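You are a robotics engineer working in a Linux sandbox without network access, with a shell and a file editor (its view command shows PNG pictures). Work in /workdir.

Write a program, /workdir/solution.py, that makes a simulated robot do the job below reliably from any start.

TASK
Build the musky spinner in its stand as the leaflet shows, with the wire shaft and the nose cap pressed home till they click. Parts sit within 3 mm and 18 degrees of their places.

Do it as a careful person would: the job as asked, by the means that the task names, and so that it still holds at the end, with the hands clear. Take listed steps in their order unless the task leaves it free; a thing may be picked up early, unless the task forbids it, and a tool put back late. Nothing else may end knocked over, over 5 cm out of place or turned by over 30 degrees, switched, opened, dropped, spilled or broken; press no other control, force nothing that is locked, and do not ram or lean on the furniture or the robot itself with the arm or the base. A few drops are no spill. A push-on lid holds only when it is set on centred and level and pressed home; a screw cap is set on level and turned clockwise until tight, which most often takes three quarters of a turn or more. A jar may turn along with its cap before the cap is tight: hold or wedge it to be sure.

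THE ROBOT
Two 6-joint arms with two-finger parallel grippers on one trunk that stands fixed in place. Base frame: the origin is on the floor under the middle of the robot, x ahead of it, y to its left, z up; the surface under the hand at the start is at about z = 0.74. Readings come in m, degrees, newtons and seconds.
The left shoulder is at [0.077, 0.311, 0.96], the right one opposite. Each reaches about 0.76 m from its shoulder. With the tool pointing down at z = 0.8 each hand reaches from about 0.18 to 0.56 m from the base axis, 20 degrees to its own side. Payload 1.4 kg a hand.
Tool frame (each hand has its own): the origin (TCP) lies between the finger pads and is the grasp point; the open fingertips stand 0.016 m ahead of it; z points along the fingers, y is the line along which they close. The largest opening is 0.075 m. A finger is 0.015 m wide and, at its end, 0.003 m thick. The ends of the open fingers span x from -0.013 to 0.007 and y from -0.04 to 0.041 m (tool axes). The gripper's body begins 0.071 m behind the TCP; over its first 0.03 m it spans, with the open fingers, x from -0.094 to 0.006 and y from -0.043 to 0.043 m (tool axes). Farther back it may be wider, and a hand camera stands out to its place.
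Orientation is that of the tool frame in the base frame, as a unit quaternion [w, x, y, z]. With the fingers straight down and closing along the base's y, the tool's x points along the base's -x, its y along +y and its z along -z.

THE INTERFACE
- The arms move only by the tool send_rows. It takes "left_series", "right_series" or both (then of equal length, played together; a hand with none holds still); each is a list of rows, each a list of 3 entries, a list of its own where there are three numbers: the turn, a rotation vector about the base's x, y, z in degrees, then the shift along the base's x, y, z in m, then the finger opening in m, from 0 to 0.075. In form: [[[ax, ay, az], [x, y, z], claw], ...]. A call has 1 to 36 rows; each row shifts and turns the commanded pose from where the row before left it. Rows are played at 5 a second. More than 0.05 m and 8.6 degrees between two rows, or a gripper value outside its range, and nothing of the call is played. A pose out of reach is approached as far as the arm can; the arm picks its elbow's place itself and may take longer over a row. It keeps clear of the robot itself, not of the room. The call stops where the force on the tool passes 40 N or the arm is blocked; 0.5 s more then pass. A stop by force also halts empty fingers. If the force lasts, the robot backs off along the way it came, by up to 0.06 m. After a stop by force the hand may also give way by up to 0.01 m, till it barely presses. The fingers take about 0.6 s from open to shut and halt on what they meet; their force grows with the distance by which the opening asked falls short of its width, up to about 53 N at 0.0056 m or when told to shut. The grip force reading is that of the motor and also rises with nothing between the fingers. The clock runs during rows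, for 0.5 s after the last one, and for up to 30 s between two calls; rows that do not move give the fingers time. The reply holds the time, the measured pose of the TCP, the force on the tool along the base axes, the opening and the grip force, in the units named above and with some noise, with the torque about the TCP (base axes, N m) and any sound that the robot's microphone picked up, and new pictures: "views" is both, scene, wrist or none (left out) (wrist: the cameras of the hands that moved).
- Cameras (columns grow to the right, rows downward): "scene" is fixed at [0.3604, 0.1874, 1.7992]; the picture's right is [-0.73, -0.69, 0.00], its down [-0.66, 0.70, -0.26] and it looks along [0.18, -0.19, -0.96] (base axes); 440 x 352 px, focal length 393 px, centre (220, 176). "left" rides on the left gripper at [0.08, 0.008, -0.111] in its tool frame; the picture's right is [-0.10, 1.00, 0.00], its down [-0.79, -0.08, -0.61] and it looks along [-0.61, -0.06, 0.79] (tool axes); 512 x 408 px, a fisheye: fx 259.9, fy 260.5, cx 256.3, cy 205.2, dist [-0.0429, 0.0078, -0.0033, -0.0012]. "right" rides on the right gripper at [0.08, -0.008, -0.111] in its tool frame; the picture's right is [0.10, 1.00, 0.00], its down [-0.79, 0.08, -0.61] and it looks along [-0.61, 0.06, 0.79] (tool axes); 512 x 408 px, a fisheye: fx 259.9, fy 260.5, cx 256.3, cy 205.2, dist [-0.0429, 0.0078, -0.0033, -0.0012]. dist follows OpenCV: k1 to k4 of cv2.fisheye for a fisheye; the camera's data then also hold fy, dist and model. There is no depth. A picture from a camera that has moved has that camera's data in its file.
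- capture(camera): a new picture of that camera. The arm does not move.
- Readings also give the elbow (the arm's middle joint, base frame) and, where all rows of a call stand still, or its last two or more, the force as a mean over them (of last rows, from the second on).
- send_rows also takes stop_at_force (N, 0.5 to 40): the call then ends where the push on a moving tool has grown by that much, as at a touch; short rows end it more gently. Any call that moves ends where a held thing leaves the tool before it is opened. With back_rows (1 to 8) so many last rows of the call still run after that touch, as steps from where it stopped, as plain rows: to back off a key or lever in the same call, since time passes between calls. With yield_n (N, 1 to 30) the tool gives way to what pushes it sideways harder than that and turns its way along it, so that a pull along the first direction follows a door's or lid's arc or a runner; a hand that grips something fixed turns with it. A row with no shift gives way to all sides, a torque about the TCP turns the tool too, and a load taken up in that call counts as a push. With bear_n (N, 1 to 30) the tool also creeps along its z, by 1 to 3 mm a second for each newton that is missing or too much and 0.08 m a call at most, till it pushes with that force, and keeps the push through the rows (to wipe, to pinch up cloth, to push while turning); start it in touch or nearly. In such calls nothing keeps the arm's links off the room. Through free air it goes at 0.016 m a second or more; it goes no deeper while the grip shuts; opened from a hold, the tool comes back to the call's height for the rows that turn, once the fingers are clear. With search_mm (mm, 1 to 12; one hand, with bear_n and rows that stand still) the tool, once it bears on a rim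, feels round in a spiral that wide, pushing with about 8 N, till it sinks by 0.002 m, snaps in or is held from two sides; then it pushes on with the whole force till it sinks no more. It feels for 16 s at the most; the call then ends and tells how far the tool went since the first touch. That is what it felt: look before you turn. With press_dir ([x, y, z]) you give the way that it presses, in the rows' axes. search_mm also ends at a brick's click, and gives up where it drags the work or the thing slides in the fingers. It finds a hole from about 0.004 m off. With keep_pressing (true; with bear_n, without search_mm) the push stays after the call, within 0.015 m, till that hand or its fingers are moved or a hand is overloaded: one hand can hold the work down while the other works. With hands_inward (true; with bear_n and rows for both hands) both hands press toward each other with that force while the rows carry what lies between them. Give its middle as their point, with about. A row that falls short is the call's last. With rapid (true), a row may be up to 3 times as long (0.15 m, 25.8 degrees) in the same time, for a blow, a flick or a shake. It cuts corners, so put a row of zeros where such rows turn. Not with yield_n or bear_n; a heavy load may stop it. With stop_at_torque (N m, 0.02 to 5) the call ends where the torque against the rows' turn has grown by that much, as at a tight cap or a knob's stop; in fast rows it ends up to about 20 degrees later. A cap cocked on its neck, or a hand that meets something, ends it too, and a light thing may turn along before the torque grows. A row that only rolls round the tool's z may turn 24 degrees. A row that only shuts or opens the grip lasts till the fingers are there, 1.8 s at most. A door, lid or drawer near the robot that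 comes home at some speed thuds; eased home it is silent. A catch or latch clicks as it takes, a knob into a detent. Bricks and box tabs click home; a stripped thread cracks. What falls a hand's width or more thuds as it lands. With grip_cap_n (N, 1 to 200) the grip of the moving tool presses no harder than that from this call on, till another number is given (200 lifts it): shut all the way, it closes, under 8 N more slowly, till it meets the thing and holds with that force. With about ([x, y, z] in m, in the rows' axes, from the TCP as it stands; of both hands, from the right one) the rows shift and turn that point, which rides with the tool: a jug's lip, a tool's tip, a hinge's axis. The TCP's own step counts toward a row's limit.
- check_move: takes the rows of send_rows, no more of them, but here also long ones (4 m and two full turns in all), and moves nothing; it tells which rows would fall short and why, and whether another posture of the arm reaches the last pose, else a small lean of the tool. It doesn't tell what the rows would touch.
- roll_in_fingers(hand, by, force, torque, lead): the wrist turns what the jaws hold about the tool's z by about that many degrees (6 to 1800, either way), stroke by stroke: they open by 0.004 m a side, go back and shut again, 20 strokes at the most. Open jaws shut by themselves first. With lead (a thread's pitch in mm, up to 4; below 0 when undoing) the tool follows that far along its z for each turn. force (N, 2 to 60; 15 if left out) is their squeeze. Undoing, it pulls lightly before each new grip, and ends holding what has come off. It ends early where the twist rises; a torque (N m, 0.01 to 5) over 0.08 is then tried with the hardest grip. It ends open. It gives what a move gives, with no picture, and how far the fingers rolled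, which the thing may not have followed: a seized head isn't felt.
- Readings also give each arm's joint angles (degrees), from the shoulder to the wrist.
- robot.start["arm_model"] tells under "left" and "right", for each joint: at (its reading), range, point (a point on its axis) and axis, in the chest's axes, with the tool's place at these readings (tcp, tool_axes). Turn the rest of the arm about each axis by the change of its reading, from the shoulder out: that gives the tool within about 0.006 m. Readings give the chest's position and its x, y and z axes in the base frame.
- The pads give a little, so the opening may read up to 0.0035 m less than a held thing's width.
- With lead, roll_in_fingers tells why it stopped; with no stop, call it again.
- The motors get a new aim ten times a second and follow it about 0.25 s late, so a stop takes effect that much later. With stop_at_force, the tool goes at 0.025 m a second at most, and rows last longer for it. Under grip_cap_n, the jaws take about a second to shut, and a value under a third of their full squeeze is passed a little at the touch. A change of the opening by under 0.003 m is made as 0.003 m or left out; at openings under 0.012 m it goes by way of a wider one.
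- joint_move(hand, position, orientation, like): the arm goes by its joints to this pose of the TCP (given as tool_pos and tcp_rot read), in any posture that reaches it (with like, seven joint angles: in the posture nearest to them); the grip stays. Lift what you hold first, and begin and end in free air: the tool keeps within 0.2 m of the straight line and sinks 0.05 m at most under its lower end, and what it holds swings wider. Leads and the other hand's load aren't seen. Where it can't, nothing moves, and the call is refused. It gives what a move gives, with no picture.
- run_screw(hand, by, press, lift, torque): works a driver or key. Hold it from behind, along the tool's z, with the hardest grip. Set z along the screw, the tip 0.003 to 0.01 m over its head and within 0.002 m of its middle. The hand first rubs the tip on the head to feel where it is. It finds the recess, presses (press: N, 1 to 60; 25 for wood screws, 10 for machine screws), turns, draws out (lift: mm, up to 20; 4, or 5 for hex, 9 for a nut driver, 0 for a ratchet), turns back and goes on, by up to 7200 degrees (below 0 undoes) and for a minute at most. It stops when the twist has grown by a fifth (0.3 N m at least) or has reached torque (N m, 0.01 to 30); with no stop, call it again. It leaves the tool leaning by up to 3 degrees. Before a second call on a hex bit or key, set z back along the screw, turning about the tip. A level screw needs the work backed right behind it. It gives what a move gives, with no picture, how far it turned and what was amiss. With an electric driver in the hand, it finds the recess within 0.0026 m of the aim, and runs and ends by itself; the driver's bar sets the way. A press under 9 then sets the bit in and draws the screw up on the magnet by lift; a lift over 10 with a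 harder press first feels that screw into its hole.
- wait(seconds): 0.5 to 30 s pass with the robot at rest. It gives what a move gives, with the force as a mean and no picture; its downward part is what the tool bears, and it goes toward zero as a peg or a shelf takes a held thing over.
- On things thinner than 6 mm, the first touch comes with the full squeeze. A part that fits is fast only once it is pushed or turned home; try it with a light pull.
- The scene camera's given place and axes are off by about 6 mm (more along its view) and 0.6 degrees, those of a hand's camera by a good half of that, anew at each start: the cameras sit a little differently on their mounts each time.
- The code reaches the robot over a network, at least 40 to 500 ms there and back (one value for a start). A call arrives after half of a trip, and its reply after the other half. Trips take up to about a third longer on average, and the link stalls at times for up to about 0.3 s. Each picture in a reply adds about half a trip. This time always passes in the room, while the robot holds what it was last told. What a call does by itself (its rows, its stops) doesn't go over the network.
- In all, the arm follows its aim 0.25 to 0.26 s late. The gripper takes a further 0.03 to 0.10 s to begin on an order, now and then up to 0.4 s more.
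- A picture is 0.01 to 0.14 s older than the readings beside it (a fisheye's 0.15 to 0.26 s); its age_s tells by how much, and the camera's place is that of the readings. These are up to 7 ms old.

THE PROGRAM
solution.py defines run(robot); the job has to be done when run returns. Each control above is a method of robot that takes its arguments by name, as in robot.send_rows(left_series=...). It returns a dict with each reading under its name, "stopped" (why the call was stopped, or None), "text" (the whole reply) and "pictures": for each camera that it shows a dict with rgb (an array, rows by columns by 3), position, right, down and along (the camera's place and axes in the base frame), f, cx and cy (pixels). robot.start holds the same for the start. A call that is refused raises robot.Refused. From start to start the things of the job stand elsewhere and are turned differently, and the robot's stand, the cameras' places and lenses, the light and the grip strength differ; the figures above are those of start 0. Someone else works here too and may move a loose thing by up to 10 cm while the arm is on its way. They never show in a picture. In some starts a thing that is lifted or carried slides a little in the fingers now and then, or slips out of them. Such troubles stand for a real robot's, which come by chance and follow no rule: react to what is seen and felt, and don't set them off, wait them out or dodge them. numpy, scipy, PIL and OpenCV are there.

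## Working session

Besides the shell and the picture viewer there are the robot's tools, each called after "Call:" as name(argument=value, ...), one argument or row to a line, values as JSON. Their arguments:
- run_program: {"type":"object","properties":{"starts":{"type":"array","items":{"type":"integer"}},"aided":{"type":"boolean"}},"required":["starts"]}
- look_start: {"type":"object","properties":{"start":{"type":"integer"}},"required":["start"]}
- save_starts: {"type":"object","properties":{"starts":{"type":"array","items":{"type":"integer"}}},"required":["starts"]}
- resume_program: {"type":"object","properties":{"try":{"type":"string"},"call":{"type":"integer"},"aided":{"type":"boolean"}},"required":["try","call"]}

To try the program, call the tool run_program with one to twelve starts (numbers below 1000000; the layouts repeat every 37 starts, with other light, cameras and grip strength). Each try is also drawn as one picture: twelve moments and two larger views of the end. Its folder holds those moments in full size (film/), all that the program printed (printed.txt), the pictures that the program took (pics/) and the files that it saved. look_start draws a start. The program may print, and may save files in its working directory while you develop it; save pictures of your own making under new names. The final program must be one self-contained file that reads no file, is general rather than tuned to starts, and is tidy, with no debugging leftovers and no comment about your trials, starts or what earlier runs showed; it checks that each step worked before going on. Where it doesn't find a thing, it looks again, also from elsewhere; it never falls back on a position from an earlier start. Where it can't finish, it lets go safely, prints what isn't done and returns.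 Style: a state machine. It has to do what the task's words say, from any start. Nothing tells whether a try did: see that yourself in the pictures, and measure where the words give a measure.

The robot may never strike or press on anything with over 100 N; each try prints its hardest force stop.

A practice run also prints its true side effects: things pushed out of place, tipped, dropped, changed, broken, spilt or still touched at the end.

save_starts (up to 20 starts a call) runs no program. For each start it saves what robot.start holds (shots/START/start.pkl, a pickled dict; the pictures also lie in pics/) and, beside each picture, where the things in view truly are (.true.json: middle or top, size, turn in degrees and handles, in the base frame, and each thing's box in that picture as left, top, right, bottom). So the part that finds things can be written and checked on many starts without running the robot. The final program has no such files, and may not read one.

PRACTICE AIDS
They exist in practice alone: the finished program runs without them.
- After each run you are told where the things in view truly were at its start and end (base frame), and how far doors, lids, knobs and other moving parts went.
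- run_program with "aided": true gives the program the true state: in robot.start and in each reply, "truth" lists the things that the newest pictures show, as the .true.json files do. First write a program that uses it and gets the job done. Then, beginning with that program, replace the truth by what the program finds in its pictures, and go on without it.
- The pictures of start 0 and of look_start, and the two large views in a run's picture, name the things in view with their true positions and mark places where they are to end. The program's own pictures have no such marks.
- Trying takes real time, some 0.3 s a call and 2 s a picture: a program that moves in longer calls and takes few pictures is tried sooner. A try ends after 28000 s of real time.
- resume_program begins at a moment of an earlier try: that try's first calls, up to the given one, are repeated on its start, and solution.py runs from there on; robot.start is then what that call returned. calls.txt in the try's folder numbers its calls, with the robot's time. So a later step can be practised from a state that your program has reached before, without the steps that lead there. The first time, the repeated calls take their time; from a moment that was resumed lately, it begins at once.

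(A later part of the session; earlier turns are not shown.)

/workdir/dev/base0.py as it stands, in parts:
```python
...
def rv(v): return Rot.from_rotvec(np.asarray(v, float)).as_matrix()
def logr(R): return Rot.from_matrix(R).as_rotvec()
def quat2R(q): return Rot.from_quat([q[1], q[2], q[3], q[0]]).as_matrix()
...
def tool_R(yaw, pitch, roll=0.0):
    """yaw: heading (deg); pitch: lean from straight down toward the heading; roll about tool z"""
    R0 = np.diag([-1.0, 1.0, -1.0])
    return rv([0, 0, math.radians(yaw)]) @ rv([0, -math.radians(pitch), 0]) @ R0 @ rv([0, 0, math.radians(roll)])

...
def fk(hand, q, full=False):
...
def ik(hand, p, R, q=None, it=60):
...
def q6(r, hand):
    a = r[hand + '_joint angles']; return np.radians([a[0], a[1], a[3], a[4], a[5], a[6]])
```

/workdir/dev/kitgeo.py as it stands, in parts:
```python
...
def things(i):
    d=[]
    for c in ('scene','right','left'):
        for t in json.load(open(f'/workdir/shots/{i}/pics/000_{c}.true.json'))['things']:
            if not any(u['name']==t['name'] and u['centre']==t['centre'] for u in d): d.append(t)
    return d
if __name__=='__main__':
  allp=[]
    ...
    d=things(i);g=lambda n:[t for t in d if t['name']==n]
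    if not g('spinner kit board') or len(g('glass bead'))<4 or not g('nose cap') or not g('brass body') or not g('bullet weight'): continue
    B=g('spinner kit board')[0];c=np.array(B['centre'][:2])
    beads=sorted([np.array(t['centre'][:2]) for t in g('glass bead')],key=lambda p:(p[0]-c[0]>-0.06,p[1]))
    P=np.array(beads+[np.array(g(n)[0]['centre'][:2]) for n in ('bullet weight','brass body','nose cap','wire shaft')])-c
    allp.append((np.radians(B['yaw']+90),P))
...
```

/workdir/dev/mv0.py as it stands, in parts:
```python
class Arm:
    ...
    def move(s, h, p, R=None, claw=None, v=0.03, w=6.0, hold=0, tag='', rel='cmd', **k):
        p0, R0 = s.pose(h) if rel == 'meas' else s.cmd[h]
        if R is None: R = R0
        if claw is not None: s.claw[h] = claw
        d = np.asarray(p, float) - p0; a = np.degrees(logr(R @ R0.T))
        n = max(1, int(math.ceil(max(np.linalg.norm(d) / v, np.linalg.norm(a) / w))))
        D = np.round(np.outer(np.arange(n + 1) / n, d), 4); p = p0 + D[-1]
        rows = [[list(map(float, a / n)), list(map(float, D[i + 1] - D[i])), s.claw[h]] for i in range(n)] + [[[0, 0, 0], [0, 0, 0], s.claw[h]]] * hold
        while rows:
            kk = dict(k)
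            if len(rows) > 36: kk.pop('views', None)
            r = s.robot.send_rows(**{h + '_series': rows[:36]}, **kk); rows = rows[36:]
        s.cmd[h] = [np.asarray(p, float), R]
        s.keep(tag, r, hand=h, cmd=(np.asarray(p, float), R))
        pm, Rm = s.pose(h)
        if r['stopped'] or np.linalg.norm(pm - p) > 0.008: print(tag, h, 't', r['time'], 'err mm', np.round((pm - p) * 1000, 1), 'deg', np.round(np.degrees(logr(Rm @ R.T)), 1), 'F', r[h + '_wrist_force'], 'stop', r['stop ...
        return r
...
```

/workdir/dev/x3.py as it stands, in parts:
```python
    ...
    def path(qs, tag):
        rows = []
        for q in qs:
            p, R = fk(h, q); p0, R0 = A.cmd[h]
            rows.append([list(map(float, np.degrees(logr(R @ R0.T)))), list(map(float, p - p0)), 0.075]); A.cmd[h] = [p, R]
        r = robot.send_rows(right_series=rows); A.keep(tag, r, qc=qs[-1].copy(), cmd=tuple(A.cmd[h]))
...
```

```bash
cd /workdir
python3 - <<'E'
import pickle,numpy as np,cv2
ims=[]
for st in (0,7):
  L=pickle.load(open(f'/workdir/runs/008_start{st}/log.pkl','rb'))
  F=[l for l in L if l['tag']=='fing']
  for l in (F[:4] if st==0 else F[4:]):
    h=l['hand'];print(h,l['r'][h+'_opening'],l['r'][h+'_finger_force']);ims.append(l['r']['pictures'][h]['rgb'][150:,90:420])
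W=np.vstack([np.hstack(ims[:4]),np.hstack(ims[4:])])
W=cv2.resize((255*(W/255.)**.6).astype(np.uint8),None,fx=1.3,fy=1.3,interpolation=cv2.INTER_CUBIC)
cv2.imwrite('/workdir/pics/a.png',W[...,::-1])
E
```

```text
right 0.075 0.0
right 0.0399 0.1
right 0.0141 0.1
right 0.0 40.8
left 0.075 0.0
left 0.0399 0.1
left 0.0141 0.1
left 0.0 45.0
```

View /workdir/pics/a.png

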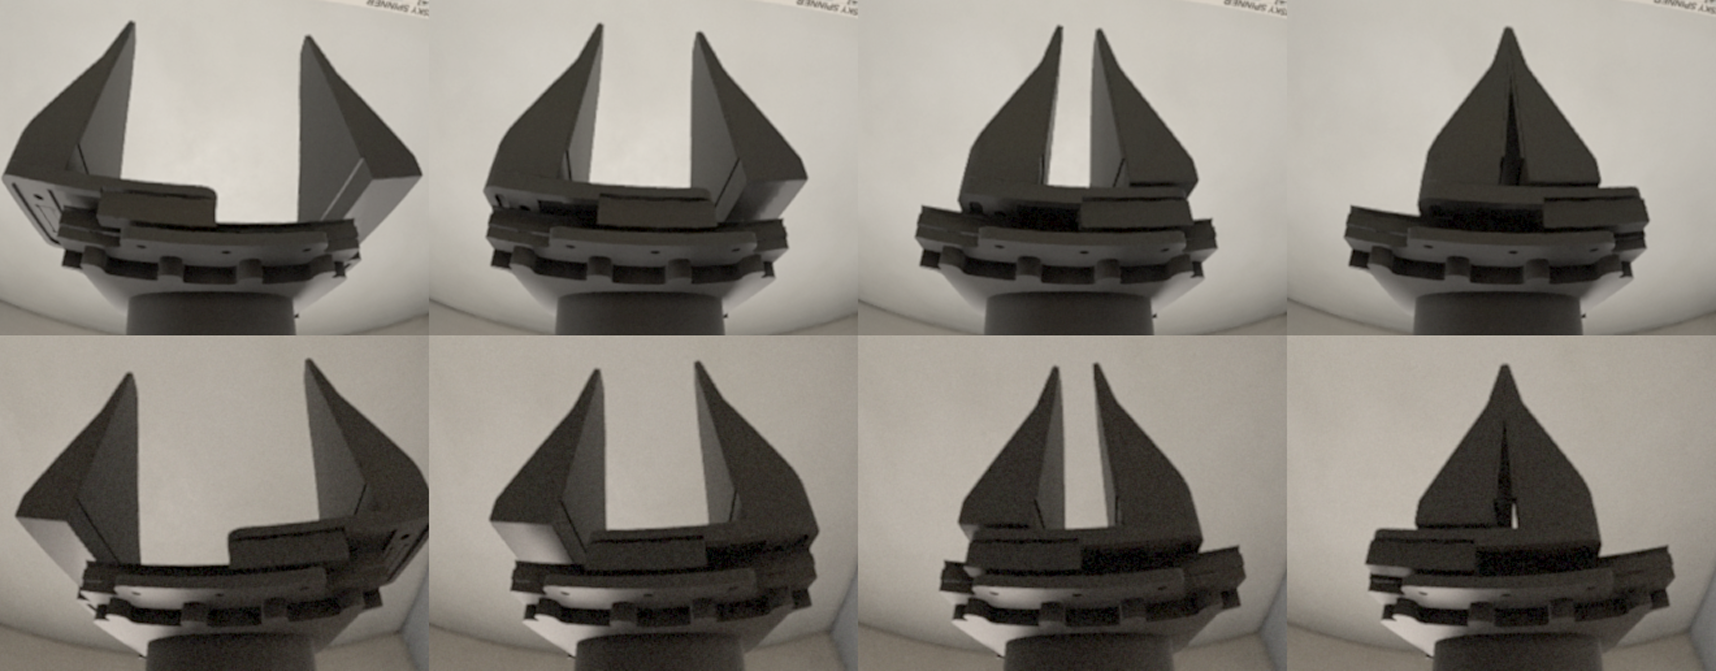

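```bash
cd /workdir; cat > dev/vis0.py <<'E'
import sys; sys.path.insert(0,'/workdir/dev')
from base0 import *
from scipy.optimize import least_squares
from scipy.ndimage import map_coordinates
np.set_printoptions(precision=2,suppress=True,linewidth=170)
def qfine(r,h):
    q=q6(r,h);q0=q.copy();p=np.array(r[h+'_tool_pos']);R=quat2R(r[h+'_tcp_rot'])
    for _ in range(2):
        pp,RR,ps,ax=fk(h,q,True)
        J=np.vstack([np.cross(ax,pp-ps).T/1e-4,ax.T/7e-4,np.eye(6)/5e-4])
        e=np.r_[(p-pp)/1e-4,logr(R@RR.T)/7e-4,(q0-q)/5e-4]
        q=q+np.linalg.lstsq(J,e,rcond=None)[0]
    return q
class Cam:
    def __init__(s,pic):
        s.rgb=pic['rgb'];s.p=np.array(pic['position'],float)
        U,_,V=np.linalg.svd(np.array([pic['right'],pic['down'],pic['along']],float).T);s.R=U@V
        s.f=np.array([pic['f'],pic.get('fy',pic['f'])]);s.c=np.array([pic['cx'],pic['cy']]);s.k=pic.get('dist')
    def proj(s,X,p=None,R=None):
        Y=(np.asarray(X)-(s.p if p is None else p))@(s.R if R is None else R)
        if s.k is None: return Y[...,:2]/Y[...,2:]*s.f+s.c
        r=np.hypot(Y[...,0],Y[...,1])+1e-12;t=np.arctan2(r,Y[...,2]);t2=np.minimum(t,1.3)**2;k=s.k
        d=t*(1+t2*(k[0]+t2*(k[1]+t2*(k[2]+t2*k[3]))))
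        return Y[...,:2]*(d/r)[...,None]*s.f+s.c
    def ray(s,uv):
        x=(np.asarray(uv,float)-s.c)/s.f
        if s.k is None: Y=np.concatenate([x,np.ones_like(x[...,:1])],-1);Y/=np.linalg.norm(Y,axis=-1,keepdims=True)
        else:
            d=np.hypot(x[...,0],x[...,1])+1e-12;t=d.copy();k=s.k
            for _ in range(6):
                t2=np.minimum(t,1.3)**2;t=d/(1+t2*(k[0]+t2*(k[1]+t2*(k[2]+t2*k[3]))))
            Y=np.concatenate([x*(np.sin(t)/d)[...,None],np.cos(t)[...,None]],-1)
        return Y@s.R.T
def samp(img,uv):
    uv=np.asarray(uv,np.float32);sh=uv.shape[:-1];u=uv.reshape(-1,2)
    if img.ndim==2: return map_coordinates(img,[u[:,1],u[:,0]],order=1,mode='nearest').reshape(sh)
    return np.stack([map_coordinates(img[...,c],[u[:,1],u[:,0]],order=1,mode='nearest') for c in range(3)],-1).reshape(sh+(3,))
def blobs(rgb):
    f=cv2.GaussianBlur(rgb.astype(np.float32),(0,0),0.8)+6;r,g,b=f[...,0],f[...,1],f[...,2];out=[]
    for n,m in (('red',(r>2.0*g)&(r>1.8*b)&(g<1.45*b)&(r>45)),('green',(g>1.3*r)&(g>1.5*b)&(g>40)),('purple',(b>1.5*g)&(r>1.15*g)&(b>45))):
        k,lab,st,c=cv2.connectedComponentsWithStats(m.astype(np.uint8))
        out+=[(n,c[i],st[i,4]) for i in range(1,k) if st[i,4]>=8]
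    return out
E
cat > dev/cal1.py <<'E'
from vis0 import *
import kitgeo,itertools
LM={'g':('green',-.1,-.2,.769,.007),'r1':('red',-.1,-.13,.769,.007),'r2':('red',-.03,-.2,.769,.007),'w':('white',-.03,-.13,.769,.007),'p':('purple',-.09,.13,.774,.008),'c':('red',.09,.125,.781,.008)}
def board(st):
    d=kitgeo.things(st%37);P=[];Q=[]
    for n,xy in (('bullet weight',(-.09,.13)),('brass body',(-.07,.2)),('nose cap',(-.01,.14)),('wire shaft',(.09,.125))):
        for t in d:
            if t['name']==n:P.append(xy);Q.append(t['centre'][:2]);yaw=t['yaw']
    P=np.array(P);Q=np.array(Q);a=np.radians(yaw+90);R=rv([0,0,a])[:2,:2];c=(Q-P@R.T).mean(0)
    B=np.array([LM[k][1:3] for k in ('g','r1','r2','w')])
    for t in d:
        if t['name']=='glass bead':
            i=np.argmin(np.linalg.norm(B@R.T+c-t['centre'][:2],axis=1));P=np.vstack([P,B[i]]);Q=np.vstack([Q,t['centre'][:2]])
    Pc=P-P.mean(0);Qc=Q-Q.mean(0);a=np.arctan2((Pc[:,0]*Qc[:,1]-Pc[:,1]*Qc[:,0]).sum(),(Pc*Qc).sum());R=rv([0,0,a]);c=Q.mean(0)-R[:2,:2]@P.mean(0)
    return R,np.r_[c,0]
def gripmask(L,h):
    l=[l for l in L if l['tag']=='fing' and l['hand']==h][0];g=l['r']['pictures'][h]['rgb'].astype(float).mean(2)
    m=(g<62);m[:150]=0;yy,xx=np.mgrid[:408,:512];m|=(yy>300)&(xx>120)&(xx<400);m|=np.hypot(xx-256,yy-205)>255
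    return cv2.dilate(m.astype(np.uint8),np.ones((9,9),np.uint8))>0
def edges(cam,X,T,Lw,mask,pol=None):
    uv=cam.proj(X);t=cam.proj(X+T*1e-4)-uv;t/=np.linalg.norm(t,axis=1,keepdims=True);n=np.c_[t[:,1],-t[:,0]]
    s=np.arange(-Lw-1,Lw+1.01,.5);P=uv[:,None]+n[:,None]*s[None,:,None]
    ok=(P[...,0]>1)&(P[...,0]<510)&(P[...,1]>1)&(P[...,1]<406);ok&=samp(mask.astype(np.float32),P)<.1;ok=ok.all(1)
    I=samp(cam.img,P);G=I[:,3:]-I[:,:-3];sm=s[:-3]+.75
    g=np.linalg.norm(G,axis=2) if pol is None else np.maximum(0,G@pol)
    i=np.clip(np.argmax(g,1),1,g.shape[1]-2);k=np.arange(len(g));a,b,c=g[k,i-1],g[k,i],g[k,i+1]
    d=sm[i]+.25*(a-c)/np.minimum(a-2*b+c,-1e-6);ok&=(b>8)&(b>=a)&(b>=c)
    return uv+n*d[:,None],n,ok
def register(cam,RB,cB,mask):
    cam.img=cv2.GaussianBlur(cam.rgb.astype(np.float32),(0,0),.6)
    W={k:RB@np.array(v[1:4])+cB for k,v in LM.items()};bl=blobs(cam.rgb);p0,R0=cam.p.copy(),cam.R.copy()
    pairs=[(k,b) for k in LM for b in bl if b[0]==LM[k][0] and np.linalg.norm(cam.proj(W[k])-b[1])<60]
    best=(0,None)
    for (k1,b1),(k2,b2) in itertools.combinations(pairs,2):
        if k1==k2 or b1 is b2: continue
        a=np.array([W[k1]-p0,W[k2]-p0]);a/=np.linalg.norm(a,axis=1,keepdims=True);r=Rot.align_vectors(a,cam.ray(np.array([b1[1],b2[1]])))[0]
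        if r.magnitude()>.25: continue
        inl=[(k,b) for k,b in pairs if np.linalg.norm(cam.proj(W[k],p0,r.as_matrix()@R0)-b[1])<9];sc=len({k for k,b in inl})-r.magnitude()
        if sc>best[0]:best=(sc,r,inl)
    if best[0]<1.5: return None
    pose=lambda x:(p0+x[:3],rv(x[3:])@R0)
    x=np.r_[0,0,0,best[1].as_rotvec()];inl=best[2]
    x=least_squares(lambda x:np.r_[np.concatenate([(cam.proj(W[k],*pose(x))-b[1])/1.5 for k,b in inl]),x[:3]/.01,x[3:]/.1],x,loss='soft_l1').x
    for Lw in (12,6,3,2):
        cam.p,cam.R=pose(x);Xs=[];U=[];N=[];w=[]
        C=np.array([[-.17,-.28],[.17,-.28],[.17,.28],[-.17,.28]])
        for i in range(4):
            a,b=C[i],C[(i+1)%4];t=np.linspace(.02,.98,60)[:,None];X=np.c_[a+(b-a)*t,np.full(60,.749)];T=np.tile(RB@np.r_[b-a,0],(60,1))
            out=RB@np.r_[(b-a)[1],-(b-a)[0],0];X=X@RB.T+cB
            if (cam.p-X[0])@out>0: X[:,2]=.740
            u,n,ok=edges(cam,X,T,Lw,mask,np.array([0,1.,0]) if 0 else None);Xs.append(X[ok]);U.append(u[ok]);N.append(n[ok]);w+=[.5 if X[0,2]>.745 else .15]*ok.sum()
        if Lw<7:
          for k in ('g','r1','r2','w'):
            v=W[k]-cam.p;v/=np.linalg.norm(v);e1=np.cross(v,[0,0,1]);e1/=np.linalg.norm(e1);e2=np.cross(e1,v);a=np.radians(np.r_[-45:50:10,135:230:10])[:,None]
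            X=W[k]+.007*(np.cos(a)*e1+np.sin(a)*e2);T=-np.sin(a)*e1+np.cos(a)*e2
            u,n,ok=edges(cam,X,T,min(Lw,3),mask);Xs.append(X[ok]);U.append(u[ok]);N.append(n[ok]);w+=[1]*ok.sum()
        Xs,U,N,w=np.vstack(Xs),np.vstack(U),np.vstack(N),np.array(w)
        f=lambda x:np.r_[((cam.proj(Xs,*pose(x))-U)*N).sum(1)*w/(.05*Lw+.1),np.concatenate([(cam.proj(W[k],*pose(x))-b[1])/2 for k,b in inl]),x[:3]/.02,x[3:]/.2]
        S=least_squares(f,x,loss='cauchy');x=S.x
    cam.p,cam.R=pose(x);res=((cam.proj(Xs)-U)*N).sum(1);good=np.abs(res)<1
    return dict(x=x,X=Xs[good],U=U[good],N=N[good],w=w[good],sd=np.sqrt(np.diag(np.linalg.inv(S.jac.T@S.jac))),rms=np.median(np.abs(res)))
if __name__=='__main__':
  out=[]
  for st in (0,5,7):
    L=pickle.load(open(f'/workdir/runs/008_start{st}/log.pkl','rb'));RB,cB=board(st)
    M={h:gripmask(L,h) for h in ('left','right')}
    for l in L:
        if l['tag'] not in ('cal','hys'): continue
        h=l['hand'];cam=Cam(l['r']['pictures'][h]);p0,R0=cam.p.copy(),cam.R.copy();o=register(cam,RB,cB,M[h])
        if o is None: continue
        q=qfine(l['r'],h);pt,Rt=fk(h,q)
        if st==0: print(st,h[0],l['tag'],np.round(np.degrees(q)),o['x'][:3]*1000,np.degrees(R0.T@o['x'][3:]),len(o['X']),'%.2f %.2f'%(o['rms'],o['sd'][:3].max()*1000))
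        cam.img=None;cam.rgb=None
        out.append(dict(st=st,h=h,tag=l['tag'],q=q,cam=cam,p0=p0,R0=R0,F=l['r'][h+'_wrist_force'],**o))
  pickle.dump(out,open('/workdir/dev/cal1.pkl','wb'))
E
cd dev; time python3 cal1.py
```

```text
0 r cal [ 36.  22.  85.  52. 110.  44.] [-0.0826  2.8755  0.5246] [-1.7175 -1.4983 -0.1471] 197 0.16 0.38
0 r cal [ 35.  -1. 104.  60.  95.  41.] [-0.728   2.0332 -1.3052] [-1.8114 -1.363  -0.5052] 253 0.09 0.48
0 r cal [ 20.   4. 104.  52.  79.  -6.] [-7.7843  9.8564 -7.8073] [-0.71   -2.951  -2.1462] 215 0.35 0.81
0 r cal [ 53.   4. 111.  47. 105.  56.] [-0.4049  1.9118 -1.3888] [-2.1789 -1.185  -0.1589] 226 0.10 0.62
0 r cal [28. 14. 86. 63. 89. 11.] [-2.5593  3.3669  0.9826] [-0.6796 -1.8865 -0.8768] 236 0.18 0.51
0 r cal [ 20. -18. 118.  52.  69. -35.] [ -9.4411   6.7249 -13.0671] [ 0.721  -2.5739 -1.998 ] 187 0.27 1.21
0 r cal [ 19. -19. 126.  43.  78. -31.] [ -9.9382   7.285  -12.0892] [ 0.191  -2.7095 -1.7677] 194 0.25 0.87
0 r cal [ 33.  25.  79.  57. 107.  62.] [-1.1638  2.0839 -0.1147] [-2.1108 -0.9003  0.1604] 191 0.10 0.47
0 r cal [ 49.  47.  42.  64. 103.   9.] [-4.5808  6.0794  0.7416] [-0.3764 -2.2402 -0.8305] 152 0.10 0.63
0 r cal [18. 26. 69. 75. 96. 21.] [-1.7274  1.9506 -3.3736] [-1.4487 -1.6895 -0.5594] 225 0.20 0.63
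0 r cal [23. 26. 83. 66. 95. 38.] [-1.0874  1.3865 -2.0068] [-1.8646 -1.5927 -0.3701] 192 0.13 0.56
0 r cal [ 54.  11. 105.  39.  88.  -9.] [-9.4858  5.8562  3.7907] [ 0.6507 -2.7504 -0.8419] 141 0.23 0.91
0 r cal [41. 45. 38. 78. 95. -0.] [-3.7961  6.2395  2.2252] [-0.0442 -1.9273 -0.8786] 200 0.10 0.36
0 r cal [21. 40. 66. 69. 94. 48.] [-0.2588  4.2433 -1.7059] [-1.8824 -1.3942 -0.4191] 175 0.12 0.35
0 r cal [ 24.  10. 107.  39.  94.   6.] [-3.0823  5.5061 -5.2069] [-1.0995 -2.5022 -1.5142] 181 0.34 0.61
0 r cal [ 35.   4. 115.  52.  92.  18.] [-0.2415  1.8264 -0.1947] [-1.0491 -2.1009 -0.6903] 183 0.13 0.67
0 r cal [ 39.  42.  69.  65.  90. -15.] [-1.5486  4.5769  2.5257] [ 0.7223 -2.2665 -0.8398] 166 0.15 0.52
0 r cal [ 51.  36.  73.  54.  87. -26.] [-5.6925  6.586   5.8671] [ 1.7067 -2.1942 -0.3681] 108 0.08 0.95
0 r hys [ 39.   9. 106.  45.  90.   0.] [-1.5251  2.5116  1.6874] [-0.1708 -1.818  -0.924 ] 232 0.12 0.50
0 r hys [ 39.   9. 106.  45.  90.  -0.] [-1.186   2.4426  2.281 ] [-0.0866 -2.0106 -0.787 ] 231 0.13 0.39
0 r hys [ 39.   9. 107.  45.  90.  -0.] [-1.5587  2.1326  0.6858] [-0.2015 -1.8473 -0.9557] 217 0.11 0.41
0 r hys [ 39.   9. 106.  45.  90.  -0.] [-1.828   2.6994  2.4433] [-0.1276 -2.0037 -0.7898] 226 0.13 0.42
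0 l cal [21. 47. 54. 79. 90. 18.] [ 2.318   1.7631 -0.3108] [ 1.1439  2.3823 -0.0461] 243 0.17 0.46
0 l cal [ 15.  10. 100.  57.  87. -36.] [-3.1598 -2.436  -0.9754] [ 2.0148  1.3726 -0.6863] 182 0.20 1.31
0 l cal [ -9. -18. 119.  55.  84.  -9.] [ -0.6054  -3.8907 -29.3617] [-0.6911  1.7879 -0.3807] 189 0.23 1.08
0 l cal [ 24. -10. 145.   6.  89.   9.] [ -0.4964  15.0474 -17.0958] [0.0297 1.0811 0.5575] 166 0.31 0.73
0 l cal [19. 36. 75. 72. 88. 41.] [ 2.5899  2.7391 -1.9071] [0.4154 2.235  0.1823] 169 0.20 0.81
0 l cal [30. 22. 77. 50. 96.  3.] [ 0.9425  2.974  -0.2799] [1.9972 1.8185 0.0334] 224 0.19 0.68
0 l cal [ 11.   5. 124.  40.  89.  -4.] [  0.0573 -10.4175   3.2058] [2.4564 3.3008 0.5322] 129 0.38 1.28
0 l cal [ 44.  -7. 120.  38.  85. -15.] [-0.3137  7.7638  1.4333] [ 2.5594  1.6013 -0.3919] 182 0.17 1.04
0 l cal [  5.   7. 104.  41.  79.  -8.] [-15.3586   3.9605 -26.8718] [-1.6116  1.4046  0.7802] 134 0.27 0.97
0 l cal [ -2. -19. 126.  56.  99.  20.] [ 0.839  -2.2681 -1.2801] [ 1.1395  1.9088 -0.1061] 137 0.12 0.92
0 l cal [ 51.  16.  87.  74.  91. -14.] [0.2004 7.38   7.785 ] [ 2.5834  1.7511 -0.4302] 116 0.12 2.32
0 l cal [ 26.   4. 120.  49.  92.  33.] [-12.4021 -18.5986 -26.7817] [-4.4477  5.2734  1.5434] 78 0.91 1.32
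0 l cal [ 52.   8. 114.  43.  92. -17.] [-13.7717 -23.4642  -4.3112] [ 3.8409  4.4944 -0.5303] 83 0.16 3.69
0 l cal [44.  9. 95. 54. 94. 33.] [ 2.2711  3.1689 -1.7251] [0.9532 2.674  0.7375] 222 0.19 0.87
0 l cal [ 14.  21. 100.  63.  91.  10.] [-22.0603 -20.9299 -12.8293] [-3.7846  6.0887  1.3109] 115 0.48 1.62
0 l hys [ 24.  -2. 118.  44.  90.  -0.] [  0.3509  12.957  -25.7743] [-0.4752  1.7319  1.1752] 162 0.18 0.79
0 l hys [ 24.  -3. 119.  44.  90.  -1.] [  0.1558  12.5428 -24.3516] [-0.3576  1.96    0.9974] 166 0.16 0.80
0 l hys [ 24.  -2. 118.  45.  90.  -0.] [ 0.647   3.0537 -1.2281] [ 1.6801  1.8609 -0.1104] 198 0.19 0.66
0 l hys [ 24.  -3. 118.  44.  90.  -0.] [  1.1076  14.0125 -27.8552] [-0.6689  1.8275  1.2224] 166 0.20 0.84
real	0m19.632s
user	0m19.441s
sys	0m0.400s
```

```bash
cd /workdir; cat > dev/cal2.py <<'E'
from cal1 import *
import sys
def grav(h,q):
    p,R,ps,ax=fk(h,q,True)
    m=[(1.5,(ps[1]+ps[2])/2,1),(1.0,(ps[2]+ps[3])/2,2),(.45,(ps[3]+ps[4])/2,3),(.4,(ps[4]+ps[5])/2,4),(.6,p+R@[-.04,0,-.09],5)]
    return np.array([sum(mm*np.cross(c-ps[j],[0,0,-9.81])@ax[j] for mm,c,k in m if k>=j) for j in range(6)])
def measure(cam,RB,cB,mask,Lw):
    W={k:RB@np.array(v[1:4])+cB for k,v in LM.items()};Xs=[];U=[];N=[];w=[];kind=[]
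    C=np.array([[-.17,-.28],[.17,-.28],[.17,.28],[-.17,.28]])
    for i in range(4):
        a,b=C[i],C[(i+1)%4];t=np.linspace(.02,.98,40)[:,None];X=np.c_[a+(b-a)*t,np.full(40,.749)];T=np.tile(RB@np.r_[b-a,0],(40,1))
        out=RB@np.r_[(b-a)[1],-(b-a)[0],0];X=X@RB.T+cB;side=(cam.p-X[0])@out>0
        if side: continue
        u,n,ok=edges(cam,X,T,Lw,mask);Xs.append(X[ok]);U.append(u[ok]);N.append(n[ok]);w+=[.5]*ok.sum();kind+=[i]*ok.sum()
    for k in ('g','r1','r2','w'):
        v=W[k]-cam.p;v/=np.linalg.norm(v);e1=np.cross(v,[0,0,1]);e1/=np.linalg.norm(e1);e2=np.cross(e1,v);a=np.radians(np.r_[-45:50:15,135:230:15])[:,None]
        X=W[k]+.007*(np.cos(a)*e1+np.sin(a)*e2);T=-np.sin(a)*e1+np.cos(a)*e2
        u,n,ok=edges(cam,X,T,min(Lw,3),mask);Xs.append(X[ok]);U.append(u[ok]);N.append(n[ok]);w+=[1]*ok.sum();kind+=[4]*ok.sum()
    return np.vstack(Xs),np.vstack(U),np.vstack(N),np.array(w),np.array(kind)
def campose(h,x,v,extra=np.zeros(6)):
    t=v['tau'];dq=x[:6]+x[12:18]*t+x[18:24]*np.tanh(t/np.array([1,.3,.3,.05,.05,.01]))+extra
    p,R=fk(h,v['q']+dq);pr,Rr=v['fk']
    return p+R@(Rr.T@(v['p0']-pr)+x[6:9]),R@rv(x[9:12])@Rr.T@v['R0']
if __name__=='__main__':
  O=pickle.load(open('cal1.pkl','rb'));res={}
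  for st in (0,5,7):
    L=pickle.load(open(f'/workdir/runs/008_start{st}/log.pkl','rb'));RB,cB=board(st)
    for h in ('right','left'):
        mask=gripmask(L,h);V=[]
        for l in L:
            if l['tag'] in ('cal','hys') and l['hand']==h:
                cam=Cam(l['r']['pictures'][h]);cam.img=cv2.GaussianBlur(cam.rgb.astype(np.float32),(0,0),.6);q=qfine(l['r'],h)
                V.append(dict(cam=cam,q=q,tau=grav(h,q),fk=fk(h,q),p0=cam.p.copy(),R0=cam.R.copy(),tag=l['tag']))
        sig=np.r_[[.04]*6,[.003]*3,[.006]*3,1e-6,.003,.003,.01,.01,.03,1e-6,.005,.005,.005,.005,.005]
        G=[o for o in O if o['st']==st and o['h']==h and o['rms']<.2]
        for o in G: o.update(tau=grav(h,o['q']),fk=fk(h,o['q']))
        def f0(x):
            r=[]
            for o in G:
                p,R=campose(h,x,o);r+=[(p-o['cam'].p)/.002,logr(R@o['cam'].R.T)/.005]
            return np.concatenate(r+[x/sig])
        x=least_squares(f0,np.zeros(24),loss='cauchy',x_scale=sig).x
        for Lw in (6,3,2):
            for v in V:
                v['cam'].p,v['cam'].R=campose(h,x,v);v['m']=measure(v['cam'],RB,cB,mask,Lw)
            def rr(v,x,e=np.zeros(6)):
                X,U,N,w,k=v['m'];return ((v['cam'].proj(X,*campose(h,x,v,e))-U)*N).sum(1)*w
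            x=least_squares(lambda x:np.concatenate([rr(v,x)/(.15*Lw) for v in V]+[x/sig]),x,loss='cauchy',x_scale=sig,max_nfev=12).x
        print(st,h,'off',np.degrees(x[:6]),'mount',x[6:9]*1000,np.degrees(x[9:12]),'\n   comp',np.degrees(x[13:18]),'lash',np.degrees(x[19:24]))
        E=[]
        for v in V:
            r0=np.median(np.abs(rr(v,x)));e=least_squares(lambda e:np.r_[rr(v,x,e)/.2,e/.004],np.zeros(6),loss='cauchy').x
            dp=fk(h,v['q']+e)[0]-v['fk'][0];E.append(np.r_[np.degrees(e),dp*1000,r0,np.median(np.abs(rr(v,x,e)))])
        E=np.array(E);np.set_printoptions(precision=2);print('   sd',E.std(0)[:9],'px',E.mean(0)[9:]);print('   hys dp',E[-4:,6:9].ravel())
        for k in range(5):
            print('   kind',k,'%.2f'%np.median(np.concatenate([(rr(v,x)/v['m'][3])[v['m'][4]==k] for v in V]+[[0]])),end='')
        print()
        res[st,h]=x
  pickle.dump(res,open('cal2.pkl','wb'))
E
cd dev; time python3 cal2.py
```

```text
0 right off [ 0.7945 -0.4554 -0.3051 -0.8723  2.4366  1.3549] mount [-1.9064 -1.1469 -4.4855] [-0.2133  0.1659  0.0106] 
   comp [ 0.0402  0.1914 -0.0948 -2.0651  0.046 ] lash [-0.0068 -0.0047 -0.0123 -0.0053  0.4172]
   sd [0.18 0.16 0.13 0.13 0.13 0.14 0.97 0.68 0.57] px [0.23 0.07]
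   hys dp [-0.48  1.14 -0.12  1.91 -0.79 -1.3   0.25  0.34 -1.16  0.05  0.45  0.11]
   kind 0 0.05   kind 1 -0.11   kind 2 0.17   kind 3 0.00   kind 4 -0.47
0 left off [-0.32  0.02 -1.2   0.57  1.03  1.09] mount [-3.2   0.41  3.15] [-0.58 -0.02  0.04] 
   comp [-0.01  0.21  0.62 18.84 -0.08] lash [ 0.   -0.01  0.84 -1.29 -0.49]
   sd [0.14 0.79 0.87 0.43 0.23 0.15 2.33 1.84 0.93] px [0.33 0.08]
   hys dp [ 1.01 -0.24 -0.87  0.67  0.65 -0.22  1.08  0.56 -0.44  0.93  0.11 -0.72]
   kind 0 -0.03   kind 1 -0.06   kind 2 0.05   kind 3 0.00   kind 4 -0.39
5 right off [-1.62  1.83  7.62 -1.23 -0.5   3.48] mount [ -3.68   3.61 -18.7 ] [ 0.2   0.16 -0.11] 
   comp [-0.05 -1.04  0.96 -1.73  0.03] lash [ 0.02  0.01 -0.01 -0.19  0.66]
   sd [0.35 0.49 0.67 0.59 0.32 0.43 2.13 1.36 1.6 ] px [0.47 0.1 ]
   hys dp [ 1.12 -0.56 -2.05  4.85 -2.29 -2.4   4.89 -2.45 -2.18  3.94 -1.84 -1.48]
   kind 0 0.17   kind 1 -0.12   kind 2 0.18   kind 3 0.00   kind 4 -0.55
5 left off [-0.46 -1.14  1.06 -2.08 -1.62 -3.83] mount [1.48 0.55 0.35] [-0.33 -0.17  0.  ] 
   comp [ 0.08 -0.02  0.34  9.18 -0.14] lash [-0.01  0.01  0.98 -0.88 -0.13]
   sd [0.12 0.36 0.78 0.76 0.2  0.12 0.66 0.85 1.99] px [0.31 0.06]
   hys dp [ 0.98 -0.72 -1.12  1.49  0.05 -0.86  0.52  0.06 -0.96  1.61 -0.4  -0.84]
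   kind 0 0.15   kind 1 -0.16   kind 2 0.13   kind 3 0.00   kind 4 -0.35
7 right off [-0.19 -2.63  6.02 -2.96 -0.62 -1.07] mount [-6.12  1.41 -2.83] [ 0.26  0.11 -0.04] 
   comp [ 0.14 -0.55  1.51  0.14  0.02] lash [-0.02  0.01 -0.02  0.03  0.1 ]
   sd [0.4  0.42 0.49 0.46 0.32 0.48 1.62 1.21 1.78] px [0.38 0.1 ]
   hys dp [-0.09  0.97 -0.39  2.02 -0.89 -1.52  0.76  0.28 -0.53  0.34 -0.03 -2.57]
   kind 0 0.08   kind 1 -0.22   kind 2 0.46   kind 3 -1.38   kind 4 -0.54
7 left off [ 0.18 -3.15  3.83 -4.6  -0.2   1.26] mount [ 1.42 -2.5  -3.1 ] [-0.08 -0.13 -0.01] 
   comp [  0.16  -0.24  -0.06 -11.85   0.05] lash [-0.02  0.02  0.39  1.11  0.18]
   sd [0.37 0.66 1.26 0.95 0.32 0.4  1.27 1.7  1.6 ] px [0.25 0.07]
   hys dp [-1.26 -2.56 -0.11 -1.14 -1.59  0.34 -0.55 -1.43  0.26 -0.52 -0.85 -0.02]
   kind 0 -0.01   kind 1 0.00   kind 2 -0.15   kind 3 0.00   kind 4 -0.36
real	0m32.042s
user	0m47.240s
sys	0m0.263s
```

```bash
cd /workdir; cat > dev/x6.py <<'E'

@guarded
def run(robot, A):
    home = {'left': [0.27, 0.46, 1.0], 'right': [0.27, -0.46, 1.0]}
    for h, o, s in (('right', 'left', -1), ('left', 'right', 1)):
        A.move(o, home[o], tool_R(-35 * s, 10), tag='park')
        p = np.array([.36, .05 + .08 * s, .93]); R = tool_R(math.degrees(math.atan2(p[1] - .3 * s, p[0] - .06)), 25)
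        q0, e = ik(h, p, R); A.move(h, p, R, hold=2)
        for j in range(6):
            for sg in (1, -1):
                d = np.zeros(6); d[j] = 3 * sg
                A.move(h, *fk(h, q0 + np.radians(d)), v=0.01, w=1.5, hold=1)
                A.move(h, p, R, v=0.004, w=.5, hold=3, views='wrist', tag='hys%d' % j)
        for k in range(8):
            d = np.zeros(6); d[0] = [.3, .6, .9, .6, .3, 0, -.3, 0][k]
            A.move(h, *fk(h, q0 + np.radians(d)), hold=2, views='wrist', tag='st')
E
cat dev/base0.py dev/mv0.py dev/x6.py > solution.py
cat > dev/an6.py <<'E'
from cal2 import *
import glob
def rel(a,b,h,mask):
    ca,cb=Cam(a['r']['pictures'][h]),Cam(b['r']['pictures'][h])
    ga,gb=[cv2.cvtColor(c.rgb,cv2.COLOR_RGB2GRAY) for c in (ca,cb)]
    P=cv2.goodFeaturesToTrack(ga,150,.02,6,mask=(~mask).astype(np.uint8));Q,stt,_=cv2.calcOpticalFlowPyrLK(ga,gb,P,None,winSize=(13,13),maxLevel=2)
    P=P[stt[:,0]>0,0];Q=Q[stt[:,0]>0,0];d=ca.ray(P);t=np.clip((0.76-ca.p[2])/np.minimum(d[:,2],-.05),0,.55);X=ca.p+d*t[:,None]
    q=qfine(b['r'],h);pr,Rr=fk(h,q)
    def f(e):
        p,R=fk(h,q+e);return (cb.proj(X,p+R@Rr.T@(cb.p-pr),R@Rr.T@cb.R)-Q).ravel()
    return f,q
for run in sorted(glob.glob('/workdir/runs/009_*')):
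  L=pickle.load(open(run+'/log.pkl','rb'));L0=pickle.load(open('/workdir/runs/008_start0/log.pkl','rb'))
  for h in ('right','left'):
    mask=cv2.dilate(gripmask(L0,h).astype(np.uint8),np.ones((21,21),np.uint8))>0;s=run[-7:]+' '+h
    for j in range(6):
        a,b=[l for l in L if l['tag']=='hys%d'%j and l['hand']==h];f,q=rel(a,b,h,mask)
        S=least_squares(lambda e:f(np.eye(6)[j]*e[0])/.2,[0.],loss='cauchy');s+='  j%d %.2f(%.2f)'%(j,np.degrees(S.x[0]),np.median(np.abs(S.fun))*.2)
    print(s)
    S=[l for l in L if l['tag']=='st' and l['hand']==h];s=''
    for b in S:
        f,q=rel(S[0],b,h,mask);e=least_squares(lambda e:f(np.eye(6)[0]*e[0])/.2,[0.],loss='cauchy').x[0];s+=' %.2f:%.2f'%(np.degrees(q[0]-qfine(S[0]['r'],h)[0]),np.degrees(e))
    print('     J1 steps read:extra',s)
E
```

```text
(no output)
```

Call:
run_program(
  starts=[0,7],
)

```text
start 0: the program ran to its end; ended at 136 s after 68 calls; force stops 0; side effects: none; picture: runs/009_start0/film.png
truly, at the start (base frame, m): wire stand middle [0.464, 0.029, 0.78], turned 106.0 degrees; silicone skirt middle [0.463, 0.35, 0.773], turned 39.0 degrees; bullet weight middle [0.45, 0.201, 0.774], turned -87.0 degrees; glass bead middle [0.455, -0.059, 0.769], turned -87.0 degrees; brass body middle [0.466, 0.272, 0.776], turned -87.0 degrees; glass bead middle [0.459, -0.129, 0.769], turned -87.0 degrees; large twin spoon middle [0.712, -0.172, 0.77], turned 167.0 degrees; glass bead middle [0.525, -0.055, 0.769], turned -87.0 degrees; glass bead middle [0.529, -0.125, 0.769], turned -87.0 degrees; small twin spoon middle [0.492, 0.128, 0.76], turned -110.0 degrees; wire shaft middle [0.63, 0.206, 0.865], turned -87.0 degrees; nose cap middle [0.53, 0.216, 0.776], turned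 -87.0 degrees; teal t-shirt middle [0.526, 0.514, 0.779], its own corners (two of the hem, then the upper outer ends) [[0.521, 0.434, 0.746], [0.503, 0.509, 0.745], [0.624, 0.531, 0.745], [0.453, 0.453, 0.747]], the middle of its top edge [0.579, 0.606, 0.746], 17% lying open; shallow basket middle [0.536, 0.505, 0.78], turned 0.0 degrees; folded teal t-shirt middle [0.532, -0.352, 0.792], turned -90.0 degrees; spinner kit board middle [0.548, 0.076, 0.77], turned -87.0 degrees
truly, at the end (base frame, m): wire stand middle [0.464, 0.029, 0.78], turned 106.0 degrees; silicone skirt middle [0.463, 0.35, 0.773], turned 39.0 degrees; bullet weight middle [0.45, 0.201, 0.774], turned -87.0 degrees; glass bead middle [0.455, -0.059, 0.769], turned -87.0 degrees; brass body middle [0.466, 0.272, 0.776], turned -87.0 degrees; glass bead middle [0.459, -0.129, 0.769], turned -87.0 degrees; large twin spoon middle [0.712, -0.172, 0.77], turned 167.0 degrees; glass bead middle [0.525, -0.055, 0.769], turned -87.0 degrees; glass bead middle [0.529, -0.125, 0.769], turned -87.0 degrees; small twin spoon middle [0.492, 0.128, 0.76], turned -110.0 degrees; wire shaft middle [0.63, 0.206, 0.865], turned -87.0 degrees; nose cap middle [0.53, 0.216, 0.776], turned -87.0 degrees; spinner kit board middle [0.548, 0.076, 0.77], turned -87.0 degrees; folded teal t-shirt middle [0.532, -0.352, 0.792], turned -90.0 degrees; folded teal t-shirt middle [0.537, -0.357, 0.771], turned -89.0 degrees; folded teal t-shirt middle [0.539, -0.353, 0.75], turned -91.0 degrees

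start 7: the program ran to its end; ended at 138 s after 68 calls; force stops 0; side effects: none; picture: runs/009_start7/film.png
truly, at the start (base frame, m): wire stand middle [0.458, 0.115, 0.78], turned -35.0 degrees; silicone skirt middle [0.597, 0.305, 0.773], turned -64.0 degrees; bullet weight middle [0.452, 0.221, 0.774], turned -91.0 degrees; glass bead middle [0.439, -0.039, 0.769], turned -91.0 degrees; brass body middle [0.473, 0.29, 0.776], turned -91.0 degrees; glass bead middle [0.438, -0.109, 0.769], turned -91.0 degrees; large twin spoon middle [0.54, -0.158, 0.775], turned 14.0 degrees; glass bead middle [0.509, -0.04, 0.769], turned -91.0 degrees; glass bead middle [0.508, -0.11, 0.769], turned -91.0 degrees; small twin spoon middle [0.615, 0.102, 0.76], turned 90.0 degrees; wire shaft middle [0.632, 0.213, 0.865], turned -91.0 degrees; nose cap middle [0.533, 0.23, 0.776], turned -91.0 degrees; teal t-shirt middle [0.526, 0.514, 0.779], its own corners (two of the hem, then the upper outer ends) [[0.521, 0.434, 0.746], [0.503, 0.509, 0.745], [0.624, 0.531, 0.745], [0.453, 0.453, 0.747]], the middle of its top edge [0.579, 0.606, 0.746], 17% lying open; shallow basket middle [0.536, 0.505, 0.78], turned 0.0 degrees; folded teal t-shirt middle [0.532, -0.352, 0.792], turned -90.0 degrees; folded teal t-shirt middle [0.537, -0.357, 0.771], turned -89.0 degrees
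truly, at the end (base frame, m): wire stand middle [0.458, 0.115, 0.78], turned -35.0 degrees; silicone skirt middle [0.597, 0.305, 0.773], turned -64.0 degrees; bullet weight middle [0.452, 0.221, 0.774], turned -91.0 degrees; glass bead middle [0.439, -0.039, 0.769], turned -91.0 degrees; brass body middle [0.473, 0.29, 0.776], turned -91.0 degrees; glass bead middle [0.438, -0.109, 0.769], turned -91.0 degrees; large twin spoon middle [0.54, -0.158, 0.775], turned 14.0 degrees; glass bead middle [0.509, -0.04, 0.769], turned -91.0 degrees; glass bead middle [0.508, -0.11, 0.769], turned -91.0 degrees; small twin spoon middle [0.615, 0.102, 0.76], turned 90.0 degrees; wire shaft middle [0.632, 0.213, 0.865], turned -91.0 degrees; nose cap middle [0.533, 0.23, 0.776], turned -91.0 degrees; spinner kit board middle [0.541, 0.09, 0.77], turned -91.0 degrees; folded teal t-shirt middle [0.532, -0.352, 0.792], turned -90.0 degrees; folded teal t-shirt middle [0.537, -0.357, 0.771], turned -89.0 degrees; folded teal t-shirt middle [0.539, -0.353, 0.75], turned -91.0 degrees
```

```bash
cd /workdir/dev; python3 an6.py
```

```text
_start0 right  j0 -0.28(0.18)  j1 -0.01(0.11)  j2 -0.01(0.17)  j3 -0.01(0.15)  j4 -0.22(0.20)  j5 -0.13(0.25)
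     J1 steps read:extra  0.00:-0.00 0.30:0.01 0.63:-0.00 0.47:0.13 0.34:0.27 0.01:0.26 -0.30:0.28 -0.17:0.13
_start0 left  j0 -0.25(0.24)  j1 -0.04(0.15)  j2 0.04(0.35)  j3 -0.04(0.43)  j4 -0.26(0.30)  j5 -0.24(0.47)
     J1 steps read:extra  0.00:-0.00 0.18:-0.06 0.59:-0.04 0.43:0.09 0.27:0.21 -0.11:0.24 -0.48:0.25 -0.22:0.04
_start7 right  j0 -0.22(0.22)  j1 -0.02(0.08)  j2 -0.02(0.40)  j3 0.03(0.52)  j4 -0.10(0.17)  j5 -0.18(0.20)
     J1 steps read:extra  0.00:0.00 0.34:-0.01 0.63:-0.01 0.47:0.16 0.23:0.22 -0.03:0.23 -0.34:0.29 -0.20:0.13
_start7 left  j0 -0.26(0.25)  j1 -0.01(0.18)  j2 -0.03(0.29)  j3 -0.03(0.38)  j4 -0.09(0.19)  j5 -0.32(0.34)
     J1 steps read:extra  0.00:-0.00 0.23:0.04 0.55:-0.02 0.41:0.16 0.30:0.28 0.06:0.25 -0.30:0.26 -0.22:0.18
```

```bash
cd /workdir
cat > dev/x7.py <<'E'

def look(A, h, target, heading, pitch, dist, dep, tag, roll=0):
    R = tool_R(heading, pitch, roll); a = math.radians(heading); d = math.radians(dep)
    c = np.array(target) - dist * np.array([math.cos(a) * math.cos(d), math.sin(a) * math.cos(d), -math.sin(d)])
    p = c - R @ [0.08, 0.008 if h == 'left' else -0.008, -0.111]
    q, e = ik(h, p, R)
    if e > 1e-3: print('unreachable', tag, p); return
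    p0 = A.cmd[h][0]; z = max(p0[2], p[2], 0.87)
    A.move(h, [p0[0], p0[1], z]); A.move(h, [p[0], p[1], z], R)
    A.move(h, p, R, hold=2, views='wrist', tag=tag)

@guarded
def run(robot, A):
    A.move('right', [0.38, 0.05, 1.03], tool_R(45, 40), claw=0.014, hold=4, views='wrist', tag='side_r')
    for hd, pt, back in ((-45, 50, .07), (-45, 50, .13), (-75, 50, .09), (-20, 40, .10)):
        a = math.radians(hd)
        A.move('left', [0.38 - back * math.cos(a), 0.05 - back * math.sin(a), 1.03], tool_R(hd, pt), hold=2, views='wrist', tag='side')
    A.move('right', [0.38, 0.05, 1.03], tool_R(45, 85), claw=0.0, hold=4)
    A.move('left', [0.30, 0.13, 1.02], tool_R(-45, 50), hold=2, views='wrist', tag='side')
    A.move('left', [0.3, 0.35, 1.0], tool_R(0, 20))
    A.move('right', [0.38, -0.05, 1.0], tool_R(30, 30), claw=0.075)
    L = [0.54, -0.158, 0.78]
    for hd, pt, dist, dep in ((15, 45, .09, 42), (50, 45, .09, 42), (-20, 45, .09, 42), (15, 30, .11, 70), (15, 45, .19, 15), (70, 35, .12, 40)):
        look(A, 'right', L, hd, pt, dist, dep, 'large')
    look(A, 'right', [0.439, -0.039, 0.769], 35, 40, .08, 45, 'bead')
    look(A, 'right', [0.458, 0.115, 0.8], 45, 50, .19, 12, 'stand')
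    look(A, 'right', [0.458, 0.115, 0.8], 45, 35, .10, 65, 'stand')
    S = [0.615, 0.102, 0.76]
    look(A, 'right', S, 20, 50, .11, 45, 'small')
    A.move('right', [0.35, -0.15, 0.97], tool_R(25, 20))
    look(A, 'left', [0.452, 0.221, 0.774], -10, 48, .10, 35, 'bullet')
    look(A, 'left', [0.473, 0.29, 0.776], -15, 48, .10, 35, 'body')
    look(A, 'left', [0.597, 0.305, 0.776], 10, 52, .11, 30, 'skirt')
    look(A, 'left', [0.533, 0.23, 0.776], 20, 50, .17, 18, 'nose')
    A.move('left', [0.45, 0.2, 0.9], tool_R(-20, 30))
    look(A, 'left', [0.458, 0.115, 0.8], -30, 45, .12, 35, 'stand')
    A.move('left', [0.458, 0.115, 0.87], tool_R(-25, 35), claw=0.06)
    A.move('left', [0.458, 0.115, 0.805], tool_R(-25, 35), v=.01, views='wrist', tag='grab')
    r = A.move('left', [0.458, 0.115, 0.805], claw=0.0, hold=5, views='wrist', tag='grab'); print(r['left_opening'], r['left_finger_force'])
    f0 = robot.wait(seconds=1)['left_wrist_force']
    A.move('left', [0.458, 0.115, 0.83], v=.005); print(f0, robot.wait(seconds=1)['left_wrist_force'])
    A.move('left', [0.44, 0.04, 0.83], v=.01, views='wrist', tag='grab')
    r = A.move('left', [0.44, 0.04, 0.803], v=.003); print(r['text'])
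    A.move('left', [0.44, 0.04, 0.803], claw=0.06, hold=4)
    A.move('left', [0.42, 0.06, 0.88], claw=0.075, views='wrist', tag='grab')
    look(A, 'left', S, -30, 40, .13, 55, 'small')
    look(A, 'left', S, -50, 45, .15, 35, 'small')
    A.move('left', [0.4, 0.2, 0.95], tool_R(-20, 30))
E
cat dev/base0.py dev/mv0.py dev/x7.py > solution.py
```

```text
(no output)
```

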